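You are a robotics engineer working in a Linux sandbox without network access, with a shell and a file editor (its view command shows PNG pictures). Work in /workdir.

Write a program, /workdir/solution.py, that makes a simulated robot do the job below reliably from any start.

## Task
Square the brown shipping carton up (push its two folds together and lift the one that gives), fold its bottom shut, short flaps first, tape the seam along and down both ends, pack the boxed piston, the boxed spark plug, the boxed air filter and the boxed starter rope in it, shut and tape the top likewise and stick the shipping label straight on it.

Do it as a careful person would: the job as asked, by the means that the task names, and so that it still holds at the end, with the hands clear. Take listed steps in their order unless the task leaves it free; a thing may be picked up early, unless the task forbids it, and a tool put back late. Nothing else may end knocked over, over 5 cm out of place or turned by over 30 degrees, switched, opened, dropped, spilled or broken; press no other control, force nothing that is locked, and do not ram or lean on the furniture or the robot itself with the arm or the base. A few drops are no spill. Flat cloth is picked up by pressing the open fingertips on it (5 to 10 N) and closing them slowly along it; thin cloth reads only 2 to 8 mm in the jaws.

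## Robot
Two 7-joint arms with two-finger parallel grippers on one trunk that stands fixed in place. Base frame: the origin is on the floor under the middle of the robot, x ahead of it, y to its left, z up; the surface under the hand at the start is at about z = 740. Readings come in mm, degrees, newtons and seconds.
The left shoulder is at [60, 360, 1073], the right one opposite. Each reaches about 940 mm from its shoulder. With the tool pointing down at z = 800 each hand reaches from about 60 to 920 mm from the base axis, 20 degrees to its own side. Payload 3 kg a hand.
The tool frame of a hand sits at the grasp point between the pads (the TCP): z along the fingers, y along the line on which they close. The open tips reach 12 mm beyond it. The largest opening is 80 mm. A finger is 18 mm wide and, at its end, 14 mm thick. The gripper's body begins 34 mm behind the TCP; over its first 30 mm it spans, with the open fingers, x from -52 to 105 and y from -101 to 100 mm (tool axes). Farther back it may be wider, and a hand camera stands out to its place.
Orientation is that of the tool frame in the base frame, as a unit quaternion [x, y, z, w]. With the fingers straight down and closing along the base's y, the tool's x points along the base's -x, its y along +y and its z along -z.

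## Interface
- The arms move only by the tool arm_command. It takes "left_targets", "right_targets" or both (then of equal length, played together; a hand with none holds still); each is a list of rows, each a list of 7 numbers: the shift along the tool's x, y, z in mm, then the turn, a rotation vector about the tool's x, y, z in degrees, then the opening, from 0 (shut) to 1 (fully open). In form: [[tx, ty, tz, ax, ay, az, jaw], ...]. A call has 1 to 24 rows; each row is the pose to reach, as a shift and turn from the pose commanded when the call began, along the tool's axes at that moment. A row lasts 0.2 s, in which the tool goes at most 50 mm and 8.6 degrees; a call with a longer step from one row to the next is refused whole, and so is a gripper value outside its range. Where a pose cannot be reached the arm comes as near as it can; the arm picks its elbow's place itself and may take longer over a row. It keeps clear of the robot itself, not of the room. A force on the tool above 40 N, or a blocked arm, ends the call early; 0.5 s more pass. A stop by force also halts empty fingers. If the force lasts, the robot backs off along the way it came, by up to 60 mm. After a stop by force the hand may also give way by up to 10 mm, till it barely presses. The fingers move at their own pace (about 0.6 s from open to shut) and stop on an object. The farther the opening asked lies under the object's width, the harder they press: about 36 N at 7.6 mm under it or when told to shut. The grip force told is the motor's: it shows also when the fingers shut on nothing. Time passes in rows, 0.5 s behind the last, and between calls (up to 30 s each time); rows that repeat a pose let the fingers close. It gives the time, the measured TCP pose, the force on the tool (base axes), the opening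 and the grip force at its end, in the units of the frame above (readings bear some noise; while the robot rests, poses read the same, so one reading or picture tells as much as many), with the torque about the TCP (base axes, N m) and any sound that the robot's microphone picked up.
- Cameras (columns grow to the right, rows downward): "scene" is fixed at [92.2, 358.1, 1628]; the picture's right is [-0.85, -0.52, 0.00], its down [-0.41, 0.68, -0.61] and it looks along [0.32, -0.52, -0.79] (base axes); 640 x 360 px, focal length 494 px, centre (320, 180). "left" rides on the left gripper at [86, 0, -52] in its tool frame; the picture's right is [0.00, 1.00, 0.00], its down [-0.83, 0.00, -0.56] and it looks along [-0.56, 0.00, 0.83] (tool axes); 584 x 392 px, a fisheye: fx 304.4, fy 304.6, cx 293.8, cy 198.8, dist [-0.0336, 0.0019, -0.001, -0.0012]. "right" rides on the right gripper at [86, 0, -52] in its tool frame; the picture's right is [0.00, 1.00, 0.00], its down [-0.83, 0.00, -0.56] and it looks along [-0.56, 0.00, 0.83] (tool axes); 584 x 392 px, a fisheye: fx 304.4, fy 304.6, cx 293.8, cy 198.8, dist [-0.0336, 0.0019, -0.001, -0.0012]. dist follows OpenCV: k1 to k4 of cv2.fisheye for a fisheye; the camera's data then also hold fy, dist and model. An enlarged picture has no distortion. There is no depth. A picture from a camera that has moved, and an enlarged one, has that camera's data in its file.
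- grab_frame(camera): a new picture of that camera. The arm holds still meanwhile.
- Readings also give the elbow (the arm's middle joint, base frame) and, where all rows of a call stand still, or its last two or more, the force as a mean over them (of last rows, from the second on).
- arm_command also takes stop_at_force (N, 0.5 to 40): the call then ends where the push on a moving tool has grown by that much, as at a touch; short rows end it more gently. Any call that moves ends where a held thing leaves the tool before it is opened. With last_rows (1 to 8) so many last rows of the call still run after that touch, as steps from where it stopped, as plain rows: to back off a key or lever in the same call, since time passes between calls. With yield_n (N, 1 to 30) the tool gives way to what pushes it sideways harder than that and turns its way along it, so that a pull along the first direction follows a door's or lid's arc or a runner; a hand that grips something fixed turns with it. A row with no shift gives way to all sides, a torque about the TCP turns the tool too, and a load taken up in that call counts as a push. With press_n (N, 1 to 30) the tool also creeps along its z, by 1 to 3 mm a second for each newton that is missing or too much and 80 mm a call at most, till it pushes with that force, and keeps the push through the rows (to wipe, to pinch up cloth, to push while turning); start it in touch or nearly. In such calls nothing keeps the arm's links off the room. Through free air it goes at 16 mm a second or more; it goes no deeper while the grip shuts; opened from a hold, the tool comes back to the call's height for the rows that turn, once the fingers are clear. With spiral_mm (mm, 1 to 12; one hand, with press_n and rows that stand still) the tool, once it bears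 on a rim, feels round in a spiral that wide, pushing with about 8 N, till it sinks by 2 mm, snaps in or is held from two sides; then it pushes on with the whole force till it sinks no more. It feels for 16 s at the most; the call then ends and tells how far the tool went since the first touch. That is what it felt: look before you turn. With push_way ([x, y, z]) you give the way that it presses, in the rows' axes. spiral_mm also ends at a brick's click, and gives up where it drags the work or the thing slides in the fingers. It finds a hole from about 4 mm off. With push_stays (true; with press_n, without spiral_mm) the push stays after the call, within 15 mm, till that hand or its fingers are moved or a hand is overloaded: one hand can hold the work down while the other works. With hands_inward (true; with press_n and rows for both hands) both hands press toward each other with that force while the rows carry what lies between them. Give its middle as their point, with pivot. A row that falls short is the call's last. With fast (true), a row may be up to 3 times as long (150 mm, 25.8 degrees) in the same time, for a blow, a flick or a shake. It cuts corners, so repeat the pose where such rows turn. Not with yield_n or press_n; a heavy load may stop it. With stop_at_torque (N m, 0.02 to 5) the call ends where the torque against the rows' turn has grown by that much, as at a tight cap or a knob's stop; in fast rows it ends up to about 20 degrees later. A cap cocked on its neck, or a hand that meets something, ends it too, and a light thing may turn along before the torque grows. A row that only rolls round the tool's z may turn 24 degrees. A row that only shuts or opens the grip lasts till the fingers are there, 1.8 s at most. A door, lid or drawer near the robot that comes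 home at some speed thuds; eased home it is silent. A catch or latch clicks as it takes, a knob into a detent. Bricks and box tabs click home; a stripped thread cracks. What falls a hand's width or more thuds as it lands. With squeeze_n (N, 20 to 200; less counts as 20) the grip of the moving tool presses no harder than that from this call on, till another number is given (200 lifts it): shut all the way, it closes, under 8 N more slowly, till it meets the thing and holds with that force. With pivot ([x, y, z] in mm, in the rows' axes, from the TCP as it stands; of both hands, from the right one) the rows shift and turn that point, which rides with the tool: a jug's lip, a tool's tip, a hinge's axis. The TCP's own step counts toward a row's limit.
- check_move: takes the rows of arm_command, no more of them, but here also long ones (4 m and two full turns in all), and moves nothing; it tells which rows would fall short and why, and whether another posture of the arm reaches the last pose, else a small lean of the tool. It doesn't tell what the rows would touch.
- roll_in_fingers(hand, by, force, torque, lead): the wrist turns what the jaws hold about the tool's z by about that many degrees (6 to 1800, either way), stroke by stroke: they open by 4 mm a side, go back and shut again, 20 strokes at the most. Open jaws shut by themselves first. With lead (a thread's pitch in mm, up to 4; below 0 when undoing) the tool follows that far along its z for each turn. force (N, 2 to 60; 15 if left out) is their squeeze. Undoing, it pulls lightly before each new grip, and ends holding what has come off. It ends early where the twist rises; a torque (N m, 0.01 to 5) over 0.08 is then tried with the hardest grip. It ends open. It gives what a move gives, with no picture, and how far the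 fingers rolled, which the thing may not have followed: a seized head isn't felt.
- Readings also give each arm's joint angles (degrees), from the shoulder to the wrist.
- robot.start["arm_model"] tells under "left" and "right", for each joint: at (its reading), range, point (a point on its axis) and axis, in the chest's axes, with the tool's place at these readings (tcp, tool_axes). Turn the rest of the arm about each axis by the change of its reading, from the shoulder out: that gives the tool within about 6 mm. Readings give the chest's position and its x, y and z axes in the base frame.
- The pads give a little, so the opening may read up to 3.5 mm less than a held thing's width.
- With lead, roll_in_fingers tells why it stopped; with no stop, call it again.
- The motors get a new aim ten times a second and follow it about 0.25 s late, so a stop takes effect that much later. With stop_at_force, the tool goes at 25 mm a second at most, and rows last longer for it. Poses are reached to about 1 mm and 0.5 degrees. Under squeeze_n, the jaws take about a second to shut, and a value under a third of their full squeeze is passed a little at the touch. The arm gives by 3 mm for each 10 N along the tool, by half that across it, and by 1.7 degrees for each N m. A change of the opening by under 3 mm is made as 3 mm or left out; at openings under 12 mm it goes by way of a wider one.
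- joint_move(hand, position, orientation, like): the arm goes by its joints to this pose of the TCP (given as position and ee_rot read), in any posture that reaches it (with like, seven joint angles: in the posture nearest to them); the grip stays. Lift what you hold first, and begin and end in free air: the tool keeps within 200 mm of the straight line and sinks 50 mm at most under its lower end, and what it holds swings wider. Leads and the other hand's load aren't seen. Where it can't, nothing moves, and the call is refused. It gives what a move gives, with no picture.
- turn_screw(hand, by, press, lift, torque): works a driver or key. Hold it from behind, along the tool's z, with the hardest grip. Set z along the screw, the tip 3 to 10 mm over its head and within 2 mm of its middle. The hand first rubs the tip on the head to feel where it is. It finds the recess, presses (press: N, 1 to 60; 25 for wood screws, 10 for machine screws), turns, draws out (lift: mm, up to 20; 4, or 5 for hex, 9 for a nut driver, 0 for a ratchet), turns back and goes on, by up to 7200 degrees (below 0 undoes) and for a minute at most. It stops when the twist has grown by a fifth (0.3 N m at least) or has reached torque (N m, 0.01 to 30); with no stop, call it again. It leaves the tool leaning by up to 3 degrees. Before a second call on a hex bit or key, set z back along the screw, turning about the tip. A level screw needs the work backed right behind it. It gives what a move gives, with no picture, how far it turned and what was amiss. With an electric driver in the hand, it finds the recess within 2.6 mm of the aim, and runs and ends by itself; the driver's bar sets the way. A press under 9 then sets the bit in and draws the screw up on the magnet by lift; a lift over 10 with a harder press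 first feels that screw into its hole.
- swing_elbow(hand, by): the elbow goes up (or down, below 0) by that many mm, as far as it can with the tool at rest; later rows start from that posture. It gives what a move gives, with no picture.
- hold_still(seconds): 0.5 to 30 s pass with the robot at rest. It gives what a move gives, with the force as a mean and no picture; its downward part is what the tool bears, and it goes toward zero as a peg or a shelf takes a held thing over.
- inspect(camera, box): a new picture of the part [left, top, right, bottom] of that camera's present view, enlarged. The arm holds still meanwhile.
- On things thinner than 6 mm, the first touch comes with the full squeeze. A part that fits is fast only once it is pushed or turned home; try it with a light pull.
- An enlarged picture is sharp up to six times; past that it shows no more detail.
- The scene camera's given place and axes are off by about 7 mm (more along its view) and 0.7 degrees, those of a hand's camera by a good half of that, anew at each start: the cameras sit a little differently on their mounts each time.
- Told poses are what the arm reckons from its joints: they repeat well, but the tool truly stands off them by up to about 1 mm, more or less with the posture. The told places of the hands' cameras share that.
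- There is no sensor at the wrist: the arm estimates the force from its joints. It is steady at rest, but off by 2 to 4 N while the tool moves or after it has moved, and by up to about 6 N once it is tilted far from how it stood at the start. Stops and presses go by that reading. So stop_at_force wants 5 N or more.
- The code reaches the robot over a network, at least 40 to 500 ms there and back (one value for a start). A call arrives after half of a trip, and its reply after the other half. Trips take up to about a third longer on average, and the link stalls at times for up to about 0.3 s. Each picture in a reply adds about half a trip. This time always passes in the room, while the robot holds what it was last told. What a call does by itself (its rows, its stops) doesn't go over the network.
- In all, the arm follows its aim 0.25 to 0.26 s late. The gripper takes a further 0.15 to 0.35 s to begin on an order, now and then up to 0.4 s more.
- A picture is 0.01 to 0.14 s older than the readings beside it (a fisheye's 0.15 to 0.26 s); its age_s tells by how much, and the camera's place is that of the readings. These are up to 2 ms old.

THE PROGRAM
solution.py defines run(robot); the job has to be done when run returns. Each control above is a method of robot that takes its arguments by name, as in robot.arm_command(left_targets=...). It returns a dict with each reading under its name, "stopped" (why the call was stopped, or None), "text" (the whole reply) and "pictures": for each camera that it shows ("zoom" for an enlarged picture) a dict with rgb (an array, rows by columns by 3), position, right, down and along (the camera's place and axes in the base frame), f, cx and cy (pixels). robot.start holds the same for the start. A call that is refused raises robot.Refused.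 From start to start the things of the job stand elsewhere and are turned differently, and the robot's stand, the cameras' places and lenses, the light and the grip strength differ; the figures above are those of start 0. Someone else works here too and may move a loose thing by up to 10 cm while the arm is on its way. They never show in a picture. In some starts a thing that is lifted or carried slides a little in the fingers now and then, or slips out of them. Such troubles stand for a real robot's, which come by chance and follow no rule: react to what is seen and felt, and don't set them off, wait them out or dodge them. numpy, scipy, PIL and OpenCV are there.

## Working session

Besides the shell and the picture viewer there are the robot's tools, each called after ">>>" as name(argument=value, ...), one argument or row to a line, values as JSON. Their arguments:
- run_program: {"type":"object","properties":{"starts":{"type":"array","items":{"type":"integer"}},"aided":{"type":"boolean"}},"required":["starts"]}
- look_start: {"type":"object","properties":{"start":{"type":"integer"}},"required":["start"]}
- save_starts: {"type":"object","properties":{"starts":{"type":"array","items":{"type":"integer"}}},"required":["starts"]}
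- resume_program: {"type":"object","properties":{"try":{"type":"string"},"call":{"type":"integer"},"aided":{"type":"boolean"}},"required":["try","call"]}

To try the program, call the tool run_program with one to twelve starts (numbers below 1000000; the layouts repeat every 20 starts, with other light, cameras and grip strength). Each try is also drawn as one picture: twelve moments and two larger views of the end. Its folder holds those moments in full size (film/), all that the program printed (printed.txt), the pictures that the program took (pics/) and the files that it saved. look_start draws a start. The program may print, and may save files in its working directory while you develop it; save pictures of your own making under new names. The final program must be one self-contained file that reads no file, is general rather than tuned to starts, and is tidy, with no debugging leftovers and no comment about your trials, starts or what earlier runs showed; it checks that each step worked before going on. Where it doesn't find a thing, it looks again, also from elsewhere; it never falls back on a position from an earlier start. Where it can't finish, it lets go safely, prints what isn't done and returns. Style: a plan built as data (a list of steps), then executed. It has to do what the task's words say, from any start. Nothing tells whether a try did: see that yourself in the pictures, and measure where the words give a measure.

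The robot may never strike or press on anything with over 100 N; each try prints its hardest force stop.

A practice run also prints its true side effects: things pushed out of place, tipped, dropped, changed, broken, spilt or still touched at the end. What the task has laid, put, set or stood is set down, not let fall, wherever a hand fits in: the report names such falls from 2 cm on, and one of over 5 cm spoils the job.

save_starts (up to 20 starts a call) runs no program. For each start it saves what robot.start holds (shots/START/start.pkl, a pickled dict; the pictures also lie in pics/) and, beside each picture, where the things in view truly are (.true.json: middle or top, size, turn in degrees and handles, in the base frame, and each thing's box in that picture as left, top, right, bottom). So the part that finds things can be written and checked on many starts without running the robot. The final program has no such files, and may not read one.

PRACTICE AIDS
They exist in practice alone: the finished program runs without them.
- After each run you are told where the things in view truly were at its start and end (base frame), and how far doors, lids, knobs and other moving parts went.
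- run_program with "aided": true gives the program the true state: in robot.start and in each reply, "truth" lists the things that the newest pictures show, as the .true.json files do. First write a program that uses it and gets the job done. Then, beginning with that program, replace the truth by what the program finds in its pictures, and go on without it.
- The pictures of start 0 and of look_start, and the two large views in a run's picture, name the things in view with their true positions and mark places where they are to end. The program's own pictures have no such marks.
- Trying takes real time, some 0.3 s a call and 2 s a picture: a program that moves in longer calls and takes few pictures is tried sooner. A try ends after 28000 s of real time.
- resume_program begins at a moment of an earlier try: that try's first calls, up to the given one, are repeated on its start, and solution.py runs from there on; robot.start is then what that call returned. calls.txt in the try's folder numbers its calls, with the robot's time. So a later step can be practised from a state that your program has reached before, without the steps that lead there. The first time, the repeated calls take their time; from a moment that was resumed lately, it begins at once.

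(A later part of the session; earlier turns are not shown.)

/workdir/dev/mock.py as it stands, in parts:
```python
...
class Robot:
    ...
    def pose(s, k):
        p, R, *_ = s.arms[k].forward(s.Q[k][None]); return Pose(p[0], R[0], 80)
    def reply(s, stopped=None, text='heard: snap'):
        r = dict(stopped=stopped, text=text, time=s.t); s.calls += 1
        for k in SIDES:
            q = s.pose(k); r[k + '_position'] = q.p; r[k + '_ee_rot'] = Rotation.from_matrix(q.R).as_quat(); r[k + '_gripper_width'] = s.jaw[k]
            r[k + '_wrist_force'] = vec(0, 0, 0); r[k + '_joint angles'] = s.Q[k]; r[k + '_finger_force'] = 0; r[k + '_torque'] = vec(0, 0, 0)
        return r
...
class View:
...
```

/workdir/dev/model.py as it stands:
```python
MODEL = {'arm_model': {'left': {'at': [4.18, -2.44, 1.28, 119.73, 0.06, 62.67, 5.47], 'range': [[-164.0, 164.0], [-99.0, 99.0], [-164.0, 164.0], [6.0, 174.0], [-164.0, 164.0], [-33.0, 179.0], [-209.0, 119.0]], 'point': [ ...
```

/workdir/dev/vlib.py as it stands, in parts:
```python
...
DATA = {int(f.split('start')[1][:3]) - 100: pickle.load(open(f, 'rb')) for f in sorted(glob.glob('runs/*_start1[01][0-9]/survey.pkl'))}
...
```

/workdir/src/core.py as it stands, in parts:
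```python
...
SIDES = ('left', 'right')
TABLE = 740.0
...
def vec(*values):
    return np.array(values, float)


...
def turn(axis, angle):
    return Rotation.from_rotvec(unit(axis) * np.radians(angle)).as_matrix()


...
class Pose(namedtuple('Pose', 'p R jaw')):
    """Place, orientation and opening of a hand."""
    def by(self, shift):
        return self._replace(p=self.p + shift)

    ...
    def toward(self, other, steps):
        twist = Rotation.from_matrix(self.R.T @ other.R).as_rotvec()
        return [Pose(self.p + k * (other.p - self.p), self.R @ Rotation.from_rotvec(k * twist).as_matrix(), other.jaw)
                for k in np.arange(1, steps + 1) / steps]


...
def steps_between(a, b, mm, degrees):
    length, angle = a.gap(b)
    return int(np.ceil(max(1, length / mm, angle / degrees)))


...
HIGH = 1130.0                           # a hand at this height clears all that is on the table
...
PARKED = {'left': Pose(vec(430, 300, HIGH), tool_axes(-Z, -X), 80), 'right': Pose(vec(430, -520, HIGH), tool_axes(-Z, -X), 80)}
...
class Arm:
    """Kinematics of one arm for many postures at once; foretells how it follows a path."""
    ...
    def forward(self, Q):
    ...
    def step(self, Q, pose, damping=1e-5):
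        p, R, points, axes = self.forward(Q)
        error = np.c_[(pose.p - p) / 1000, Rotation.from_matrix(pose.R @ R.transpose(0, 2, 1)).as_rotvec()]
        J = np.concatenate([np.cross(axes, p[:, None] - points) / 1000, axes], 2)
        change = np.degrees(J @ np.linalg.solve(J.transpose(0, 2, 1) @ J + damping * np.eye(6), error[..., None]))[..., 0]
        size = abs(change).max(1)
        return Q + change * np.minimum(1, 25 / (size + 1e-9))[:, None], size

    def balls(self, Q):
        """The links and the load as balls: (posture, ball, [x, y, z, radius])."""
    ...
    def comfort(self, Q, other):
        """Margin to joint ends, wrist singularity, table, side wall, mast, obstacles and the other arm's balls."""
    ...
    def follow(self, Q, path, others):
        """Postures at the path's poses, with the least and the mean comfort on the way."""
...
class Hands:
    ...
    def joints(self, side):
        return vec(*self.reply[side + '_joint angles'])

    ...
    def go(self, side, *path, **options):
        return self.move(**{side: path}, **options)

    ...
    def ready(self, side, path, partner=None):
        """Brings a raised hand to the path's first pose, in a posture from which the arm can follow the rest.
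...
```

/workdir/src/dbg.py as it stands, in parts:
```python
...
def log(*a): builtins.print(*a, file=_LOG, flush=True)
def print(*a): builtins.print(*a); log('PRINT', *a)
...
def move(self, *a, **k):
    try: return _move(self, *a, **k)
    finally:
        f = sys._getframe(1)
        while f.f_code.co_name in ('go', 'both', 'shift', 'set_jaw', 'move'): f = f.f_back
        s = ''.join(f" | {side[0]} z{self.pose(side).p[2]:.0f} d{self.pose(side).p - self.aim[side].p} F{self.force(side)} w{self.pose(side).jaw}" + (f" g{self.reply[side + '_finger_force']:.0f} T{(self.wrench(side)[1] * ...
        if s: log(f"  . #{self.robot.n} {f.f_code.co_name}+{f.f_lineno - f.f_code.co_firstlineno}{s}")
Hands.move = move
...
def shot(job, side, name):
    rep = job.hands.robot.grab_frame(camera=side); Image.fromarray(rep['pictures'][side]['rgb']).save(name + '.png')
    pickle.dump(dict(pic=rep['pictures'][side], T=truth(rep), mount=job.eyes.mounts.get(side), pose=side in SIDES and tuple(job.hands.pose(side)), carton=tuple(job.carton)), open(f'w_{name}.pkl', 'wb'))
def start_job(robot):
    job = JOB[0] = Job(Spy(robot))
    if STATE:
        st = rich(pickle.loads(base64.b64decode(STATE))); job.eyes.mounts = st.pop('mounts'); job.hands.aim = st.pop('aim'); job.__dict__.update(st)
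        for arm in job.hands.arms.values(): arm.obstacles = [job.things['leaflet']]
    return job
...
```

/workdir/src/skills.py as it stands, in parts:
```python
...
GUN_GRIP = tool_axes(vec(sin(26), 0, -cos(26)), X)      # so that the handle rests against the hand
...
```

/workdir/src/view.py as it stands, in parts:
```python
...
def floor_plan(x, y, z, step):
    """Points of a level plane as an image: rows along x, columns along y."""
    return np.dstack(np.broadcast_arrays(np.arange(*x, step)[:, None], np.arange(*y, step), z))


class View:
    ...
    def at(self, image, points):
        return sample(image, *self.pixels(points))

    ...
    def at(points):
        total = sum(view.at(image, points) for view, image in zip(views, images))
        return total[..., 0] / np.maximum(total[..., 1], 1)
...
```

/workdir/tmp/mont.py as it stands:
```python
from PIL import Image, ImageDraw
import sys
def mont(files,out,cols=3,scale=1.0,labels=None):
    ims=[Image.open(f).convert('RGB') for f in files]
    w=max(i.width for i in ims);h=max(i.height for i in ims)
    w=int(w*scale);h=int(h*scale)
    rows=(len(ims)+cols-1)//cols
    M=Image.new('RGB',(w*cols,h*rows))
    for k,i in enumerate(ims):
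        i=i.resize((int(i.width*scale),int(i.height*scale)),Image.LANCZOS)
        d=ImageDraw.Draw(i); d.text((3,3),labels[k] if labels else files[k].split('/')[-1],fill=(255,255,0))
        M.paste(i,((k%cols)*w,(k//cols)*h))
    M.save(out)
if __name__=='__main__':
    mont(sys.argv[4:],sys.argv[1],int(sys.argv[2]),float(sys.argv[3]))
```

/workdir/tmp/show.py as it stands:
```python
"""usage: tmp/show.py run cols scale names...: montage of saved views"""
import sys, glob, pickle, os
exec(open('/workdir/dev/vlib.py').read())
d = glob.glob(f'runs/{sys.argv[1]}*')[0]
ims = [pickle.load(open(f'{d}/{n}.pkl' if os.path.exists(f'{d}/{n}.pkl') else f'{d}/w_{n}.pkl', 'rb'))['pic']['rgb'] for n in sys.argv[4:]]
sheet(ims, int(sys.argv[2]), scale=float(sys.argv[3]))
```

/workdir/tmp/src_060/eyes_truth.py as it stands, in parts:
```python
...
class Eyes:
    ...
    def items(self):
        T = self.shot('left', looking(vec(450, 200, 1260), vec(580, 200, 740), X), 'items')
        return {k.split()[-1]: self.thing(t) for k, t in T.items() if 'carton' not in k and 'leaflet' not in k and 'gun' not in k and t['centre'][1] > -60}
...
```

```bash
cd /workdir && sed -n 1,84p dev/mock.py | cut -c1-260; cat dev/model.py | cut -c1-1500
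```

```text
"""usage: python3 dev/mock.py layouts... ; kinematic dry run of the plan in tmp/plan.py"""
import sys, os, pickle, json, glob, builtins, traceback, time
os.chdir('/workdir/tmp')
for f in ('core', 'view', 'find', 'skills', 'plan'): exec(open(f'/workdir/src/{f}.py').read())
np.set_printoptions(precision=0, suppress=True, linewidth=200)
V = os.environ.get('V')
def log(*a):
    if V: print(*a)
def layout(s):
    T = {}
    for f in glob.glob(f'/workdir/shots/{s}/pics/*.true.json'):
        d = json.load(open(f)); d = d['things'] if isinstance(d, dict) else d
        for t in d: T[t['name']] = t
    extra = json.load(open('/workdir/dev/extra.json')).get(str(s), {})
    T.update(extra); return T
def boxpts(x0, x1, y0, y1, z0, z1, n=(3, 3, 3)): return [(x, y, z) for x in np.linspace(x0, x1, n[0]) for y in np.linspace(y0, y1, n[1]) for z in np.linspace(z0, z1, n[2])]
BODY = np.array(boxpts(-20, 20, -100, 100, -36, -100, (2, 11, 3)) + boxpts(-52, -28, -16, 16, -46, -82, (2, 2, 2)) + [(x, y, z) for y in (-13, 13) for x, z in ((78, -48), (95, -59), (115, -72), (105, -90))])
def mock_points(jaw): return np.vstack([BODY] + [boxpts(-8.7, 8.7, s * jaw / 2, s * (jaw / 2 + 13.5), 12.4, -20, (2, 2, 2)) for s in (-1, 1)])
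class Robot:
    class Refused(Exception): pass
    def __init__(s, n):
        s.start = pickle.load(open(f'/workdir/shots/{n}/start.pkl', 'rb')); s.T = layout(n)
        s.arms = {k: Arm(s.start, k) for k in SIDES}; s.Q = {k: vec(*s.start[k + '_joint angles']) for k in SIDES}
        s.aim = {k: s.pose(k) for k in SIDES}; s.t = 0; s.reset(); s.calls = 0; s.jaw = {k: 80 for k in SIDES}
    def reset(s): s.worst = {'left': 99, 'right': 99, 'apart': 999, 'leaf': 999, 'obj': (999, '')}; s.jm = 0
    def pose(s, k):
        p, R, *_ = s.arms[k].forward(s.Q[k][None]); return Pose(p[0], R[0], 80)
    def reply(s, stopped=None, text='heard: snap'):
        r = dict(stopped=stopped, text=text, time=s.t); s.calls += 1
        for k in SIDES:
            q = s.pose(k); r[k + '_position'] = q.p; r[k + '_ee_rot'] = Rotation.from_matrix(q.R).as_quat(); r[k + '_gripper_width'] = s.jaw[k]
            r[k + '_wrist_force'] = vec(0, 0, 0); r[k + '_joint angles'] = s.Q[k]; r[k + '_finger_force'] = 0; r[k + '_torque'] = vec(0, 0, 0)
        return r
    def check(s):
        B = {k: s.hands.arms[k].balls(s.Q[k][None])[0] for k in SIDES}
        for k in SIDES:
            s.worst[k] = min(s.worst[k], s.hands.arms[k].comfort(s.Q[k][None], None)[0])
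            c = B[k][:, :3]; r = B[k][:, 3]; d = s.leaf.distances(c) - r
            if V == '2' and d.min() < min(0, s.worst['leaf']): print(k, d.argmin(), c[d.argmin()], s.Q[k])
            s.worst['leaf'] = min(s.worst['leaf'], d.min())
            q = s.pose(k); P = q.p + mock_points(s.jaw[k]) @ q.R.T
            for name, box in s.boxes.items():
                if any(w in s.step for w in ((['tape the'] if 'gun' in name else ['label'] if name in ('label', 'feeder') else [name]))): continue
                d = abs((P - box.c) @ box.axes) - box.size / 2; d = np.linalg.norm(np.maximum(d, 0), axis=1) + np.minimum(d.max(1), 0)
                e = abs((c[14:19] - box.c) @ box.axes) - box.size / 2; e = np.linalg.norm(np.maximum(e, 0), axis=1) - r[14:19]
                s.worst['obj'] = min(s.worst['obj'], (min(d.min(), e.min()), k[0] + ':' + name))
        s.worst['apart'] = min(s.worst['apart'], (cdist(B['left'][:, :3], B['right'][:, :3]) - B['right'][:, 3] - B['left'][:, 3:]).min())
    def arm_command(s, **kw):
        rows = {k: kw[k + '_targets'] for k in SIDES if k + '_targets' in kw}; st = dict(s.aim); n = len(next(iter(rows.values()))); assert n <= 24
        for i in range(n):
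            for k, rr in rows.items():
                row = np.array(rr[i]); q = Pose(st[k].p + st[k].R @ row[:3], st[k].R @ Rotation.from_rotvec(row[3:6], degrees=True).as_matrix(), 80)
                g = s.aim[k].gap(q); assert kw.get('fast') or (g[0] <= 50.01 and g[1] <= 8.61), g
                s.aim[k] = q; s.jaw[k] = row[6] * 80 or 22
                for _ in range(3): s.Q[k] = np.clip(s.arms[k].step(s.Q[k][None], q)[0][0], s.arms[k].low, s.arms[k].high)
                if max(s.pose(k).gap(q)) > 2: s.aim[k] = s.pose(k); return s.reply(None, 'out of reach')
            s.check(); s.t += .2
        s.t += .9
        return s.reply('as much as was asked' if 'stop_at_force' in kw else None)
    def joint_move(s, hand, position, orientation, like):
        q = Pose(vec(*position), Rotation.from_quat(orientation).as_matrix(), 80); Q = vec(*like)
        for _ in range(5): Q = s.arms[hand].step(Q[None], q)[0][0]
        Q0 = s.Q[hand]; keep = dict(s.worst)
        for k in np.linspace(0, 1, 9):
            s.Q[hand] = Q0 + k * (Q - Q0); s.check()
        s.worst.update({k: keep[k] for k in SIDES})
        s.aim[hand] = q; s.jm += 1; s.t += 3.5; log('    jm', hand, Q); return s.reply()
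    def hold_still(s, seconds): s.t += seconds; return s.reply()
NAMES = ['q1','q2','q3','q4','q5','q6','q7','sing','elbz','wall','wristz','mast','other']
def parts(arm, q, other=None):
    Q = q[None]; B = arm.balls(Q); centres, radii = B[..., :3], B[0, :, 3]; elbow, wrist = centres[:, 5:7].mean(1), centres[:, 14:16]
    m = [*np.minimum(Q - arm.low, arm.high - Q)[0], q[5] - 3, (elbow[0, 2] - 1020) / 4, (480 - elbow[0, 1]) / 3, (wrist[..., 2].min() - 820) / 2, (np.hypot(centres[..., 0], centres[..., 1]) - radii - 60).min() / 3,
         99 if other is None else (cdist(centres[0], other[:, :3]) - radii[:, None] - other[:, 3]).min() / 2]
    return f'{NAMES[int(np.argmin(m))]}={min(m):.0f}'
_bp = Arm.best_posture
def best_posture(self, path, now, others):
    tr, m = _bp(self, path, now, others)
    self.why = 'first pose unreachable' if tr is None else f'{m:.0f}: ' + ' '.join(parts(self, q, o) + ('' if max(Pose(*[a[0] for a in self.forward(q[None])[:2]], 0).gap(p)) < 2 else '(FAR)') for q, o, p in zip(tr, others, path)) + f' q0={tr[0]}'
    if V and m < 8: print('      ', self.why)
    return tr, m
Arm.best_posture = best_posture

ROBOT = [None]
def thing(name):
MODEL = {'arm_model': {'left': {'at': [4.18, -2.44, 1.28, 119.73, 0.06, 62.67, 5.47], 'range': [[-164.0, 164.0], [-99.0, 99.0], [-164.0, 164.0], [6.0, 174.0], [-164.0, 164.0], [-33.0, 179.0], [-209.0, 119.0]], 'point': [[60.0, 360.0, 0.0], [60.0, 360.0, 0.0], [46.6, 361.0, 315.7], [128.7, 353.1, 319.2], [506.0, 317.1, 216.5], [506.0, 317.1, 216.5], [593.7, 308.8, 109.5]], 'axis': [[0.0, 0.0, -1.0], [0.073, 0.9973, 0.0], [0.0424, -0.0031, -0.9991], [0.0952, 0.9955, 0.001], [-0.8847, 0.0842, 0.4585], [0.0947, 0.9955, 0.0], [-0.0006, 0.0001, 1.0]], 'slides': [False, False, False, False, False, False, False], 'tcp':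 [593.8, 308.8, 9.5], 'tool_axes': [[-1.0, -0.0006, -0.0006], [-0.0006, 1.0, -0.0001], [0.0006, -0.0001, -1.0]]}, 'right': {'at': [14.75, 6.41, 5.18, 121.76, -0.74, 51.86, 20.32], 'range': [[-164.0, 164.0], [-99.0, 99.0], [-164.0, 164.0], [6.0, 174.0], [-164.0, 164.0], [-33.0, 179.0], [-209.0, 119.0]], 'point': [[60.0, -360.0, 0.0], [60.0, -360.0, 0.0], [94.1, -351.0, 314.0], [171.2, -323.0, 304.8], [502.5, -201.3, 132.6], [502.5, -201.3, 132.6], [585.0, -170.7, 25.6]], 'axis': [[0.0, 0.0, 1.0], [-0.2546, 0.9671, 0.0], [0.108, 0.0284, 0.9937], [-0.3402, 0.9403, 0.0101], [0.7374, 0.2735, -0.6176], [-0.3477, 0.9376, 0.0], [0.0, -0.0001, -1.0]], 'slides': [False, False, False, False, False, False, False], 'tcp': [585.0, -170.7, -74.4], 'tool_axes': [[-1.0, -0.0004, 0.0], [-0.0004, 1.0, -0.0001], [0.0, -0.0001, -1.0]]}}, 'chest position': [0.1, -0.0, 1072.9]}
```

```bash
cd /workdir && cat > tmp/k1.py <<'EOF'
import os; os.chdir('/workdir')
for f in ('core', 'view', 'find', 'skills'): exec(open(f'src/{f}.py').read())
exec(open('dev/model.py').read())
np.set_printoptions(precision=0, suppress=True, linewidth=200)
arm = Arm(MODEL, 'right')
def fk(q): p,R,*_ = arm.forward(q[None]); return Pose(p[0],R[0],0)
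q = vec(-109.6,61.5,125.3,114.8,-55.9,80.6,-161.7); P = fk(q)
print(arm.follow(q[None], [P]+[P.at(z) for z in (1170,1070,971)], [None]*4)[0][0])
def family(pose):
    Q = np.random.default_rng(0).uniform(arm.low, arm.high, (3000, 7))
    for i in range(40):
        Q, size = arm.step(Q, pose, 1e-2 if i < 20 else 1e-5); Q = np.clip(Q, arm.low, arm.high)
    Q = Q[size < .1]; c = arm.comfort(Q, None); Q = Q[c > 0]; c = c[c>0]
    out = []
    for i in np.argsort(-c):
        if all(abs(Q[i]-Q[j]).max() > 14 for j in out): out.append(i)
    for i in sorted(out, key=lambda i: (np.sign(Q[i,1]), Q[i,0])): print('  ', Q[i], round(c[i]), 'elbow', arm.forward(Q[i][None])[2][0,3], 'wrist', arm.forward(Q[i][None])[2][0,4])
g = Pose(vec(407,-524,769), turn(Z,2) @ GUN_GRIP, 0)
print('grip'); family(g)
q = vec(36,-77,-51,153,-56,69,-166)
print(arm.follow(q[None], [g.at(z) for z in (1130,1030,930,839,769,830,1000,1130)], [None]*8)[0][0])
EOF
python3 tmp/k1.py
```

```text
[[-110.   62.  125.  115.  -56.   81. -162.]
 [-113.   66.  118.  127.  -63.   72. -159.]
 [-114.   69.  107.  136.  -73.   62. -155.]
 [-113.   69.   94.  139.  -86.   54. -151.]]
grip
   [-164.  -23.  146.  150.  128.   24.   39.] 0 elbow [ 250. -352. 1338.] wrist [ 376. -470.  985.]
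   [-142.  -31.  128.  152.  125.   34.   49.] 22 elbow [ 263. -287. 1318.] wrist [ 365. -459.  980.]
   [-126.  -46.  116.  155.  126.   47.   61.] 19 elbow [ 269. -200. 1266.] wrist [ 352. -449.  974.]
   [-116.  -64.  112.  157.  129.   62.   72.] 17 elbow [ 258. -125. 1184.] wrist [ 337. -442.  967.]
   [-109.  -79.  112.  159.  134.   74.   82.] 15 elbow [ 234.  -85. 1103.] wrist [ 325. -440.  961.]
   [-102.  -93.  114.  160.  140.   84.   91.] 1 elbow [ 200.  -69. 1023.] wrist [ 312. -439.  954.]
   [  44.  -87. -119.  156. -126.   52. -156.] 7 elbow [-120. -631. 1047.] wrist [ 246. -566.  920.]
   [  52.  -73. -119.  153. -125.   39. -145.] 21 elbow [ -75. -652. 1126.] wrist [ 253. -579.  923.]
   [  62.  -59. -122.  151. -127.   26. -133.] 23 elbow [ -14. -652. 1199.] wrist [ 265. -594.  929.]
   [  72.  -48. -127.  148. -132.   17. -119.] 14 elbow [  41. -636. 1246.] wrist [ 281. -606.  937.]
   [  81.  -42. -131.  145. -141.   11. -103.] 8 elbow [  84. -617. 1273.] wrist [ 301. -613.  946.]
   [  89.  -37. -135.  143. -151.    7.  -87.] 4 elbow [ 115. -598. 1289.] wrist [ 323. -615.  957.]
   [  95.  -34. -138.  141. -161.    5.  -73.] 2 elbow [ 135. -583. 1299.] wrist [ 342. -611.  966.]
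   [ 118.  -26. -148.  142.  159.    5.  -16.] 2 elbow [ 192. -516. 1328.] wrist [ 393. -548.  992.]
   [ 132.  -22. -158.  144.  146.    9.    4.] 6 elbow [ 210. -478. 1338.] wrist [ 395. -518.  994.]
   [-136.   87.   61.  156. -126.   52. -156.] 7 elbow [-120. -631. 1048.] wrist [ 246. -566.  920.]
   [-128.   73.   61.  153. -125.   39. -145.] 21 elbow [ -75. -652. 1126.] wrist [ 253. -579.  923.]
   [-118.   59.   58.  151. -127.   26. -132.] 23 elbow [ -13. -652. 1200.] wrist [ 265. -594.  929.]
   [-107.   48.   53.  148. -133.   17. -118.] 14 elbow [  43. -636. 1247.] wrist [ 282. -606.  937.]
   [ -99.   42.   49.  145. -140.   11. -104.] 8 elbow [  82. -618. 1272.] wrist [ 301. -613.  946.]
   [ -92.   38.   45.  143. -149.    7.  -90.] 4 elbow [ 111. -601. 1287.] wrist [ 320. -615.  955.]
   [ -86.   35.   42.  142. -159.    5.  -75.] 2 elbow [ 133. -585. 1298.] wrist [ 340. -611.  965.]
   [-62.  25.  32. 142. 158.   5. -14.] 2 elbow [ 193. -513. 1329.] wrist [ 394. -546.  992.]
   [-52.  23.  25. 143. 149.   8.  -0.] 5 elbow [ 206. -488. 1336.] wrist [ 395. -524.  994.]
   [-37.  20.  14. 145. 140.  11.  13.] 8 elbow [ 219. -457. 1341.] wrist [ 393. -505.  993.]
   [-22.  19.   0. 147. 135.  14.  22.] 11 elbow [ 229. -428. 1344.] wrist [ 388. -491.  991.]
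   [ -8.  19. -12. 148. 132.  18.  29.] 15 elbow [ 237. -402. 1344.] wrist [ 384. -482.  989.]
   [  7.  21. -26. 149. 129.  21.  35.] 18 elbow [ 245. -373. 1342.] wrist [ 379. -474.  987.]
   [ 22.  24. -39. 151. 127.  26.  41.] 23 elbow [ 253. -339. 1335.] wrist [ 374. -467.  984.]
   [ 36.  30. -51. 152. 126.  33.  49.] 22 elbow [ 262. -291. 1320.] wrist [ 366. -459.  980.]
   [ 51.  42. -62. 154. 125.  44.  59.] 20 elbow [ 269. -219. 1280.] wrist [ 355. -451.  975.]
   [ 61.  57. -67. 156. 127.  56.  68.] 18 elbow [ 265. -152. 1220.] wrist [ 343. -445.  969.]
   [ 68.  71. -68. 158. 131.  68.  77.] 16 elbow [ 249. -104. 1148.] wrist [ 332. -441.  964.]
   [ 74.  85. -67. 160. 137.  78.  86.] 10 elbow [ 220.  -75. 1068.] wrist [ 319. -439.  958.]
[[  36.  -77.  -51.  153.  -56.   69. -166.]
 [  33.  -76.  -66.  161.  -70.   59. -164.]
 [  35.  -70.  -86.  163.  -90.   47. -159.]
 [  45.  -70. -106.  159. -111.   42. -151.]
 [  51.  -75. -119.  154. -125.   41. -147.]
 [  46.  -70. -108.  159. -113.   41. -150.]
 [  31.  -71.  -71.  163.  -73.   52. -164.]
 [  34.  -75.  -51.  153.  -54.   67. -168.]]
```

```bash
cd /workdir && python3 - <<'EOF'
p='src/dbg.py'; s=open(p).read()
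s=s.replace('''        if s: log(f"  . #''','''        s += ''.join(f" | q{side[0]} {self.joints(side).round().astype(int).tolist()}".replace(', ', ',') for side in SIDES if side in k)
        if s: log(f"  . #''')
open(p,'w').write(s)
EOF
cat > tmp/x2.py <<'EOF'
def run(robot):
    job = start_job(robot); hands = job.hands; arm = hands.arms['right']
    g = Pose(vec(407,-524,769), turn(Z,2) @ GUN_GRIP, 46)
    for dx, dy, q0 in ((90, 0, None), (50, 0, None), (25, 0, None), (0, 0, None), (50, 100, None)):
        p = g.by(vec(dx, dy, 0))
        try:
            hands.ready('right', [PARKED['right']])
            tr = hands.ready('right', [p.at(HIGH), p.at(1000 if dy else 850)])
            print('offset', dx, dy, hands.joints('right').round())
            for z in (1070, 1010, 970, 930, 890, 850, 930, 1010, HIGH):
                if dy and z < 1000: continue
                pred = arm.follow(hands.joints('right')[None], [hands.aim['right'], p.at(z)], [None] * 2)[0][0, 1]
                hands.go('right', p.at(z), speed=25)
                print('  ', z, hands.joints('right').round(), (hands.joints('right') - pred).round() if abs(hands.joints('right') - pred).max() > 3 else '')
        except Trouble as e:
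            print('  ', e, hands.pose('right').p, hands.joints('right').round())
            try: hands.go('right', hands.aim['right'].by(100 * X)); hands.go('right', hands.aim['right'].at(HIGH))
            except Trouble as e: print(e)
EOF
src/mk 061_start302 7 -x tmp/x2.py
```

```text
resume 061_start302 138
ok 1665 lines
```

>>> resume_program(
  try="061_start302",
  call=138,
)

```text
start 302: the program ran to its end; ended at 416 s after 57 calls; force stops 0; side effects: none; picture: runs/063_start302/film.png
truly, at the start (base frame, mm): brown shipping carton middle [400.0, -113.0, 742.0], turned -81.0 degrees; boxed piston middle [337.0, 72.0, 768.0], turned -147.0 degrees; brown shipping carton inside top [356.0, -120.0, 828.0], turned -81.0 degrees; boxed spark plug middle [286.0, 224.0, 753.0], turned -74.0 degrees; boxed air filter middle [413.0, 319.0, 757.0], turned -176.0 degrees; boxed starter rope middle [450.0, 114.0, 755.0], turned 18.0 degrees; shipping label middle [567.0, 167.0, 815.0], turned -97.0 degrees; carton leaflet middle [759.0, -203.0, 873.0], turned -102.0 degrees; brown shipping carton back top flap middle [519.0, -266.0, 752.0], turned to 0.0 degrees (shut 90.0, open 0.0); brown shipping carton front top flap middle [492.0, -98.0, 742.0], turned to 0.0 degrees (shut 90.0, open 0.0); brown shipping carton left top flap middle [483.0, -64.0, 749.0], turned to 0.0 degrees (shut 90.0, open 0.0); brown shipping carton back wall middle [426.0, -280.0, 752.0], turned to 178.0 degrees (shut 90.0, open 0.0); label feeder middle [593.0, 164.0, 777.0], turned -97.0 degrees; brown shipping carton right wall middle [432.0, -315.0, 745.0], turned to 2.0 degrees (shut 90.0, open 0.0); brown shipping carton left wall middle [394.0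, -78.0, 749.0], turned to 2.0 degrees (shut 90.0, open 0.0); brown shipping carton back bottom flap middle [334.0, -295.0, 752.0], turned to 0.0 degrees (shut 90.0, open 0.0)
truly, at the end (base frame, mm): brown shipping carton middle [362.0, -166.0, 876.0], turned -109.0 degrees; boxed piston middle [337.0, 72.0, 768.0], turned -147.0 degrees; brown shipping carton inside top [444.0, -194.0, 921.0], turned -109.0 degrees; boxed spark plug middle [286.0, 224.0, 753.0], turned -74.0 degrees; boxed air filter middle [413.0, 319.0, 757.0], turned -176.0 degrees; boxed starter rope middle [450.0, 114.0, 755.0], turned 18.0 degrees; shipping label middle [567.0, 167.0, 815.0], turned -97.0 degrees; brown shipping carton right bottom flap middle [419.0, -270.0, 925.0], turned to 87.4 degrees (shut 90.0, open 0.0); brown shipping carton back bottom flap middle [498.0, -214.0, 958.0], turned to 43.8 degrees (shut 90.0, open 0.0); brown shipping carton right wall middle [405.0, -311.0, 876.0], turned to 89.3 degrees (shut 90.0, open 0.0); brown shipping carton front bottom flap middle [388.0, -175.0, 960.0], turned to 39.5 degrees (shut 90.0, open 0.0); brown shipping carton back wall middle [526.0, -224.0, 876.0], turned to 90.7 degrees (shut 90.0, open 0.0); brown shipping carton right top flap middle [405.0, -310.0, 787.0], turned to 0.0 degrees (shut 90.0, open 0.0); brown shipping carton left bottom flap middle [469.0, -120.0, 925.0], turned to 87.4 degrees (shut 90.0, open 0.0); red tape gun middle [444.0, -506.0, 769.0], turned 2.0 degrees; brown shipping carton back top flap middle [525.0, -223.0, 783.0], turned to 1.0 degrees (shut 90.0, open 0.0)
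truly, parts that move: brown shipping carton back top flap turns from 90 (shut) to 0 (open) degrees: 0 at the start, -3.3 to 6.5 on the way, 1 at the end; brown shipping carton front top flap turns from 90 (shut) to 0 (open) degrees: 0 at the start, -2.7 to 5.8 on the way, 1.3 at the end; brown shipping carton left top flap turns from 90 (shut) to 0 (open) degrees: 0 at the start, 0 to 0 on the way, -0 at the end; brown shipping carton back wall turns from 90 (shut) to 0 (open) degrees: 178 at the start, 45 to 178 on the way, 90.7 at the end; brown shipping carton right wall turns from 90 (shut) to 0 (open) degrees: 2 at the start, 2 to 135 on the way, 89.3 at the end; brown shipping carton left wall turns from 90 (shut) to 0 (open) degrees: 2 at the start, 2 to 135 on the way, 89.3 at the end; brown shipping carton back bottom flap turns from 90 (shut) to 0 (open) degrees: 0 at the start, -1.5 to 88.4 on the way, 43.8 at the end; brown shipping carton right bottom flap turns from 90 (shut) to 0 (open) degrees: -0 at the start, -0 to 154.1 on the way, 87.4 at the end
offset 90 0 [  52.  -66.  -60.  141.  -60.   64. -162.]
   1070 [  51.  -66.  -68.  146.  -67.   58. -160.] 
   1010 [  52.  -65.  -76.  149.  -76.   51. -157.] 
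   970 [  54.  -63.  -83.  149.  -82.   46. -154.] 
   930 [  57.  -63.  -91.  149.  -89.   43. -151.] 
   890 [  61.  -63.  -98.  148.  -97.   40. -148.] 
   850 [  65.  -65. -105.  146. -104.   39. -144.] 
   930 [  57.  -62.  -91.  149.  -89.   43. -151.] 
   1010 [  52.  -64.  -76.  149.  -75.   50. -157.] 
   1130.0 [  51.  -66.  -60.  141.  -60.   64. -162.] 
offset 50 0 [  44.  -70.  -56.  146.  -58.   65. -164.]
   1070 [  42.  -68.  -64.  152.  -64.   58. -162.] 
   1010 [  43.  -66.  -73.  155.  -74.   51. -160.] 
   970 [  45.  -65.  -80.  156.  -81.   46. -157.] 
   930 [  48.  -63.  -88.  156.  -89.   42. -154.] 
   890 [  52.  -63.  -96.  154.  -98.   40. -150.] 
   850 [  56.  -65. -104.  152. -106.   38. -146.] 
   930 [  48.  -62.  -88.  156.  -88.   42. -154.] 
   1010 [  43.  -66.  -73.  155.  -73.   50. -160.] 
   1130.0 [  43.  -68.  -56.  147.  -56.   64. -164.] 
offset 25 0 [  41.  -74.  -54.  149.  -58.   68. -164.]
   1070 [  39.  -74.  -62.  155.  -66.   62. -163.] 
   1010 [  39.  -73.  -72.  158.  -75.   56. -161.] 
   970 [  40.  -70.  -79.  160.  -82.   51. -159.] 
   930 [  42.  -69.  -87.  160.  -91.   47. -156.] 
   890 [  46.  -69.  -96.  158. -100.   45. -152.] 
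   850 [  50.  -70. -104.  156. -108.   43. -149.] 
   930 [  42.  -68.  -87.  160.  -90.   46. -156.] 
   1010 [  38.  -72.  -71.  159.  -74.   55. -161.] 
   1130.0 [  40.  -73.  -54.  149.  -57.   67. -165.] 
offset 0 0 [  36.  -77.  -51.  152.  -56.   69. -166.]
   1070 [  34.  -77.  -60.  158.  -64.   63. -165.] 
   1010 [  32.  -74.  -70.  162.  -73.   56. -164.] 
   970 [  33.  -72.  -77.  164.  -81.   51. -162.] 
   930 [  26.  -32.  -74.  166.  -62.   12. -171.] [ -9.  37.  12.   3.  27. -34. -12.]
   stopped in row 2 (right hand): the arm was blocked (arm near the robot's body); the commanded pose is now the measured one [ 408.1 -522.9  916.1] [  27.  -25.  -74.  167.  -57.    5. -175.]
offset 50 100 [  55.  -73.  -51.  151.  -62.   70. -147.]
   1070 [  53.  -73.  -59.  157.  -70.   63. -145.] 
   1010 [  53.  -71.  -69.  160.  -80.   57. -142.] 
   1010 [  52.  -71.  -69.  160.  -80.   57. -142.] 
   1130.0 [  55.  -73.  -51.  151.  -62.   70. -147.]
```

```bash
cd /workdir && cat > tmp/x2.py <<'EOF'
def run(robot):
    job = start_job(robot); hands = job.hands; arm = hands.arms['left']
    hands.aim = {s: hands.pose(s) for s in SIDES}
    for s in SIDES: print(s, hands.pose(s).p, hands.pose(s).R.T.ravel(), hands.joints(s), hands.reply[s + '_elbow'])
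    a = hands.aim['left']; n = steps_between(a, PARKED['left'], 45, 8); print(n)
    shot(job, 'scene', 'a')
    for k, p in enumerate(a.toward(PARKED['left'], n)):
        pred = arm.follow(hands.joints('left')[None], [hands.aim['left'], p], [None] * 2)[0][0, 1]
        try: hands.go('left', p)
        except Trouble as e: print(e); print(hands.joints('left').round(), hands.reply['left_elbow']); break
        print(p.p.round(), hands.joints('left').round(), (hands.joints('left') - pred).round(), hands.reply['left_elbow'], 'leant' in hands.reply['text'])
    shot(job, 'scene', 'b')
EOF
src/mk 061_start319 2 -x tmp/x2.py
```

```text
resume 061_start319 65
ok 1659 lines
```

>>> resume_program(
  try="061_start319",
  call=75,
)

```text
start 319: the program ran to its end; ended at 193 s after 8 calls; force stops 0; side effects: none; picture: runs/064_start319/film.png
truly, at the start (base frame, mm): brown shipping carton middle [625.0, -93.0, 742.0], turned -107.0 degrees; boxed piston middle [496.0, 129.0, 768.0], turned 58.0 degrees; brown shipping carton inside top [583.0, -80.0, 828.0], turned -107.0 degrees; boxed spark plug middle [448.0, 313.0, 753.0], turned -64.0 degrees; boxed air filter middle [547.0, 309.0, 757.0], turned 109.0 degrees; boxed starter rope middle [579.0, 135.0, 755.0], turned -175.0 degrees; shipping label middle [676.0, 149.0, 815.0], turned -105.0 degrees; brown shipping carton back wall middle [576.0, -255.0, 752.0], turned to 178.0 degrees (shut 90.0, open 0.0); brown shipping carton back bottom flap middle [487.0, -228.0, 752.0], turned to 0.0 degrees (shut 90.0, open 0.0); brown shipping carton left wall middle [635.0, -59.0, 749.0], turned to 2.0 degrees (shut 90.0, open 0.0); brown shipping carton front bottom flap middle [535.0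, -66.0, 742.0], turned to 0.0 degrees (shut 90.0, open 0.0); brown shipping carton left bottom flap middle [549.0, -33.0, 749.0], turned to 0.0 degrees (shut 90.0, open 0.0); brown shipping carton back top flap middle [666.0, -282.0, 752.0], turned to 0.0 degrees (shut 90.0, open 0.0); brown shipping carton right bottom flap middle [480.0, -263.0, 745.0], turned to -0.0 degrees (shut 90.0, open 0.0); brown shipping carton front top flap middle [715.0, -119.0, 742.0], turned to 0.0 degrees (shut 90.0, open 0.0); brown shipping carton left top flap middle [721.0, -85.0, 749.0], turned to 0.0 degrees (shut 90.0, open 0.0)
truly, at the end (base frame, mm): brown shipping carton middle [447.0, -133.0, 876.0], turned -121.0 degrees; boxed piston middle [496.0, 129.0, 768.0], turned 58.0 degrees; brown shipping carton inside top [521.0, -179.0, 921.0], turned -121.0 degrees; boxed spark plug middle [448.0, 313.0, 753.0], turned -64.0 degrees; boxed air filter middle [547.0, 309.0, 757.0], turned 109.0 degrees; boxed starter rope middle [579.0, 135.0, 755.0], turned -175.0 degrees; shipping label middle [676.0, 149.0, 815.0], turned -105.0 degrees; brown shipping carton right bottom flap middle [451.0, -290.0, 966.0], turned to 0.0 degrees (shut 90.0, open 0.0); brown shipping carton back bottom flap middle [584.0, -240.0, 970.0], turned to 0.0 degrees (shut 90.0, open 0.0); brown shipping carton right wall middle [452.0, -290.0, 876.0], turned to 83.5 degrees (shut 90.0, open 0.0); brown shipping carton front bottom flap middle [447.0, -133.0, 970.0], turned to 0.1 degrees (shut 90.0, open 0.0); brown shipping carton back wall middle [584.0, -240.0, 876.0], turned to 96.5 degrees (shut 90.0, open 0.0); brown shipping carton right top flap middle [451.0, -290.0, 787.0], turned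 to 0.0 degrees (shut 90.0, open 0.0); brown shipping carton left bottom flap middle [579.0, -83.0, 966.0], turned to 0.0 degrees (shut 90.0, open 0.0); red tape gun middle [594.0, -506.0, 769.0], turned 2.0 degrees; brown shipping carton back top flap middle [584.0, -240.0, 783.0], turned to 0.3 degrees (shut 90.0, open 0.0)
truly, parts that move: brown shipping carton back wall turns from 90 (shut) to 0 (open) degrees: 178 at the start, 45 to 178 on the way, 96.5 at the end; brown shipping carton back bottom flap turns from 90 (shut) to 0 (open) degrees: 0 at the start, 0 to 0 on the way, 0 at the end; brown shipping carton left wall turns from 90 (shut) to 0 (open) degrees: 2 at the start, 2 to 135 on the way, 83.5 at the end; brown shipping carton front bottom flap turns from 90 (shut) to 0 (open) degrees: 0 at the start, 0 to 0.1 on the way, 0.1 at the end; brown shipping carton left bottom flap turns from 90 (shut) to 0 (open) degrees: 0 at the start, 0 to 0 on the way, 0 at the end; brown shipping carton back top flap turns from 90 (shut) to 0 (open) degrees: 0 at the start, 0 to 0.3 on the way, 0.3 at the end; brown shipping carton right bottom flap turns from 90 (shut) to 0 (open) degrees: -0 at the start, -0 to -0 on the way, 0 at the end; brown shipping carton front top flap turns from 90 (shut) to 0 (open) degrees: 0 at the start, 0 to 0.1 on the way, 0.1 at the end
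left [ 550.3   70.1 1131.3] [-0.9  0.5 -0.   0.5  0.9  0.   0.  -0.  -1. ] [ 41.3   1.3 -10.8 108.1   0.2  70.    0.6] [135.8, 314.0, 1387.0]
right [ 433.2 -418.3 1131.4] [-0.8  0.6 -0.   0.6  0.8 -0.   0.  -0.  -1. ] [-20.8 -33.3  10.4 141.4   5.   71.2  20.2] [-34.0, -308.9, 1382.0]
6
[ 530.  108. 1131.] [ 40.  -5. -11. 115.  -1.  69.   4.] [-0.  0.  0. -0.  0.  0.  0.] [112.0, 337.9, 1394.7] False
[ 510.  147. 1131.] [ 38. -11. -12. 122.  -2.  69.   7.] [-0.  0.  0. -0.  0.  0. -0.] [85.0, 362.2, 1399.1] False
[ 490.  185. 1131.] [ 36. -17. -12. 128.  -4.  69.  11.] [-0.  0.  0. -0.  0.  0.  0.] [59.0, 382.9, 1399.1] False
[ 470.  223. 1130.] [ 36. -23. -15. 133.  -6.  70.  14.] [ 2.  0. -2. -1. -1.  1.  1.] [32.0, 406.7, 1395.0] False
[ 450.  262. 1130.] [ 32. -29. -16. 138.  -8.  71.  16.] [-0.  0.  0. -0.  0.  0. -0.] [1.0, 423.0, 1387.9] False
stopped in row 1 (left hand): the arm was blocked; the commanded pose is now the measured one
[ 29. -34. -16. 141.  -9.  72.  18.] [-22.9, 433.0, 1380.0]
```

```bash
cd /workdir && python3 tmp/mont.py tmp/a.png 2 1.3 runs/064_start319/a.png runs/064_start319/b.png
```

```text
(no output)
```

View /workdir/tmp/a.png

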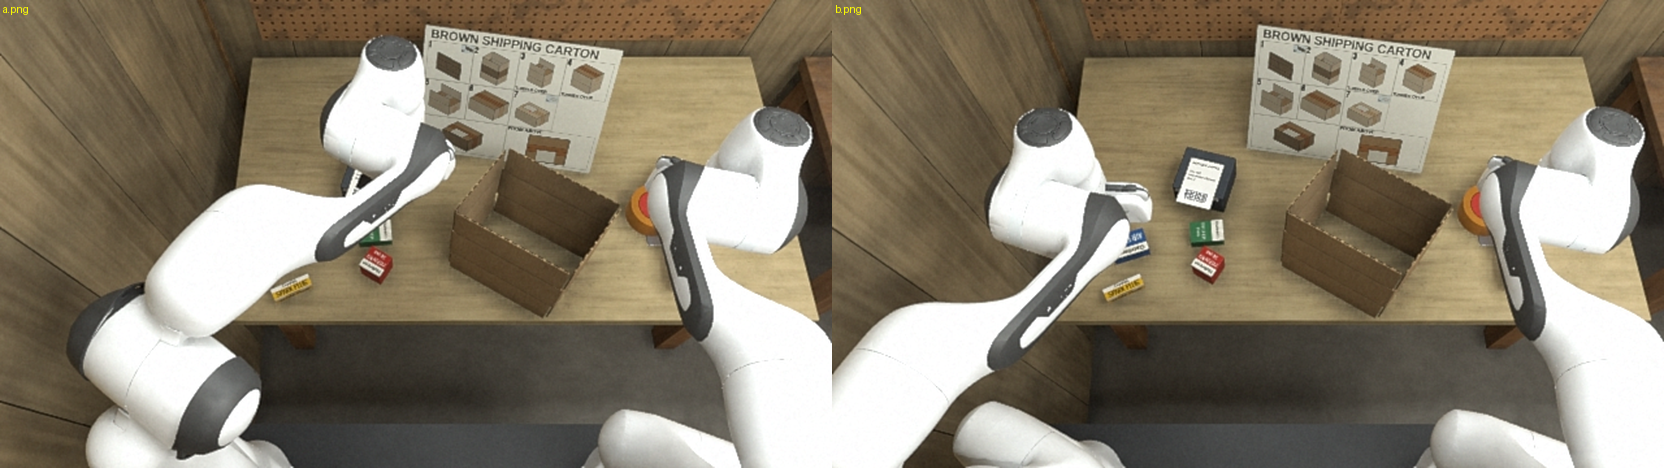

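```bash
cd /workdir && cat > tmp/wl.py <<'EOF'
exec(open('/workdir/dev/vlib.py').read())
print(list(DATA[0].keys()))
ims=[]
for n in range(20):
    D = DATA[n]
    ks = [k for k in D if isinstance(D[k], tuple) and len(D[k]) == 3]
    if n == 0:
        for k in ks: print(k, vec(*D[k][0]['position']))
    gy = [t['centre'] for k in ks for nm, t in D[k][1].items() if nm == 'red tape gun'][0]
    print(n, gy, end=' | ')
EOF
python3 tmp/wl.py; python3 tmp/show.py 061_start319 2 1.2 v07 v08
```

```text
['rc0', 'rc1', 'rw', 'rn', 'lc0', 'lc1', 'lw', 'ln', 'scene']
rc0 [ 499.3 -280.1 1130.5]
rc1 [ 498.7 -280.3 1130.2]
rw [ 438.5 -200.2 1260.3]
rn [ 468.8 -489.8 1130.2]
lc0 [ 499.9  279.2 1129.1]
lc1 [ 499.5  280.  1129.1]
lw [ 438.6  200.1 1258.6]
ln [ 579.6  170.3 1128.7]
scene [ -81.4 -914.5 1622.6]
0 [494.0, -506.0, 769.0] | 1 [494.0, -506.0, 769.0] | 2 [444.0, -506.0, 769.0] | 3 [544.0, -456.0, 769.0] | 4 [594.0, -506.0, 769.0] | 5 [494.0, -456.0, 769.0] | 6 [544.0, -506.0, 769.0] | 7 [644.0, -456.0, 769.0] | 8 [494.0, -506.0, 769.0] | 9 [594.0, -506.0, 769.0] | 10 [544.0, -506.0, 769.0] | 11 [544.0, -406.0, 769.0] | 12 [594.0, -506.0, 769.0] | 13 [594.0, -506.0, 769.0] | 14 [594.0, -506.0, 769.0] | 15 [594.0, -456.0, 769.0] | 16 [494.0, -506.0, 769.0] | 17 [594.0, -506.0, 769.0] | 18 [594.0, -506.0, 769.0] | 19 [594.0, -506.0, 769.0] | 
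```

View /workdir/tmp/a.png

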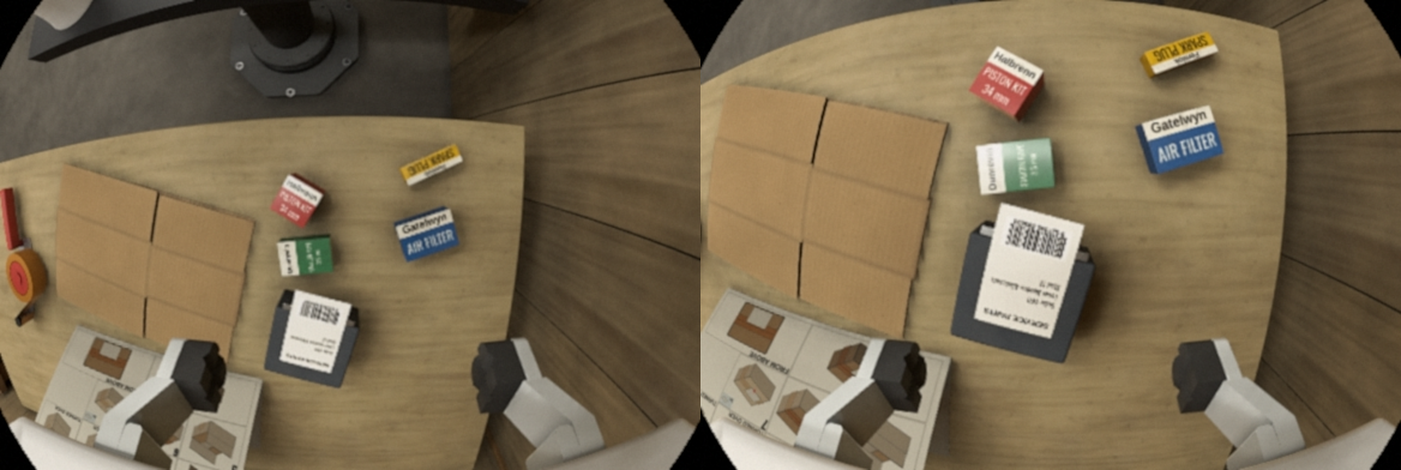

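```bash
cd /workdir && cat > tmp/wl.py <<'EOF'
exec(open('/workdir/dev/vlib.py').read())
for n in (0,2,3,4,7,11,15,19):
    v = View(DATA[n]['lw'][0], np.zeros(3))
    plan = floor_plan((0, 200), (300, 800), 0, 4); t = v.at(v.tone[...,2], plan).mean(0); g = np.convolve(t, [1,1,1,0,-1,-1,-1], 'valid'); 
    plan2 = floor_plan((480, 620), (300, 700), TABLE, 2); t2 = v.at(v.tone[...,0], plan2).mean(0); g2 = np.convolve(t2, [1,1,1,0,-1,-1,-1], 'valid')
    print(n, 'wall', plan[0, np.argmin(g)+3, 1], 'table edge', plan2[0, np.argmin(g2)+3, 1])
EOF
python3 tmp/wl.py; cat >> tmp/k1.py <<'EOF'
print('----')
L = Arm(MODEL, 'left')
for q in (vec(29,-34,-16,141,-9,72,18), vec(32,-29,-16,138,-8,71,16)):
    B = L.balls(q[None])[0]; print((B[:,1]+B[:,3]).round(), L.forward(q[None])[2][0,3])
EOF
python3 tmp/k1.py | sed -n '/----/,$p'
```

```text
0 wall 544 table edge 466.0
2 wall 624 table edge 468.0
3 wall 592 table edge 510.0
4 wall 540 table edge 464.0
7 wall 604 table edge 514.0
11 wall 660 table edge 578.0
15 wall 592 table edge 508.0
19 wall 548 table edge 470.0
----
[428. 449. 471. 492. 514. 456. 532. 498. 479. 460. 440. 421. 402. 382. 335. 420. 345. 345. 344. 256. 304. 352. 400. 318. 318. 318.] [ -26.  434. 1379.]
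[428. 448. 469. 489. 509. 446. 521. 485. 464. 442. 421. 400. 378. 357. 310. 394. 316. 316. 316. 229. 277. 324. 372. 287. 293. 298.] [   1.  424. 1388.]
```

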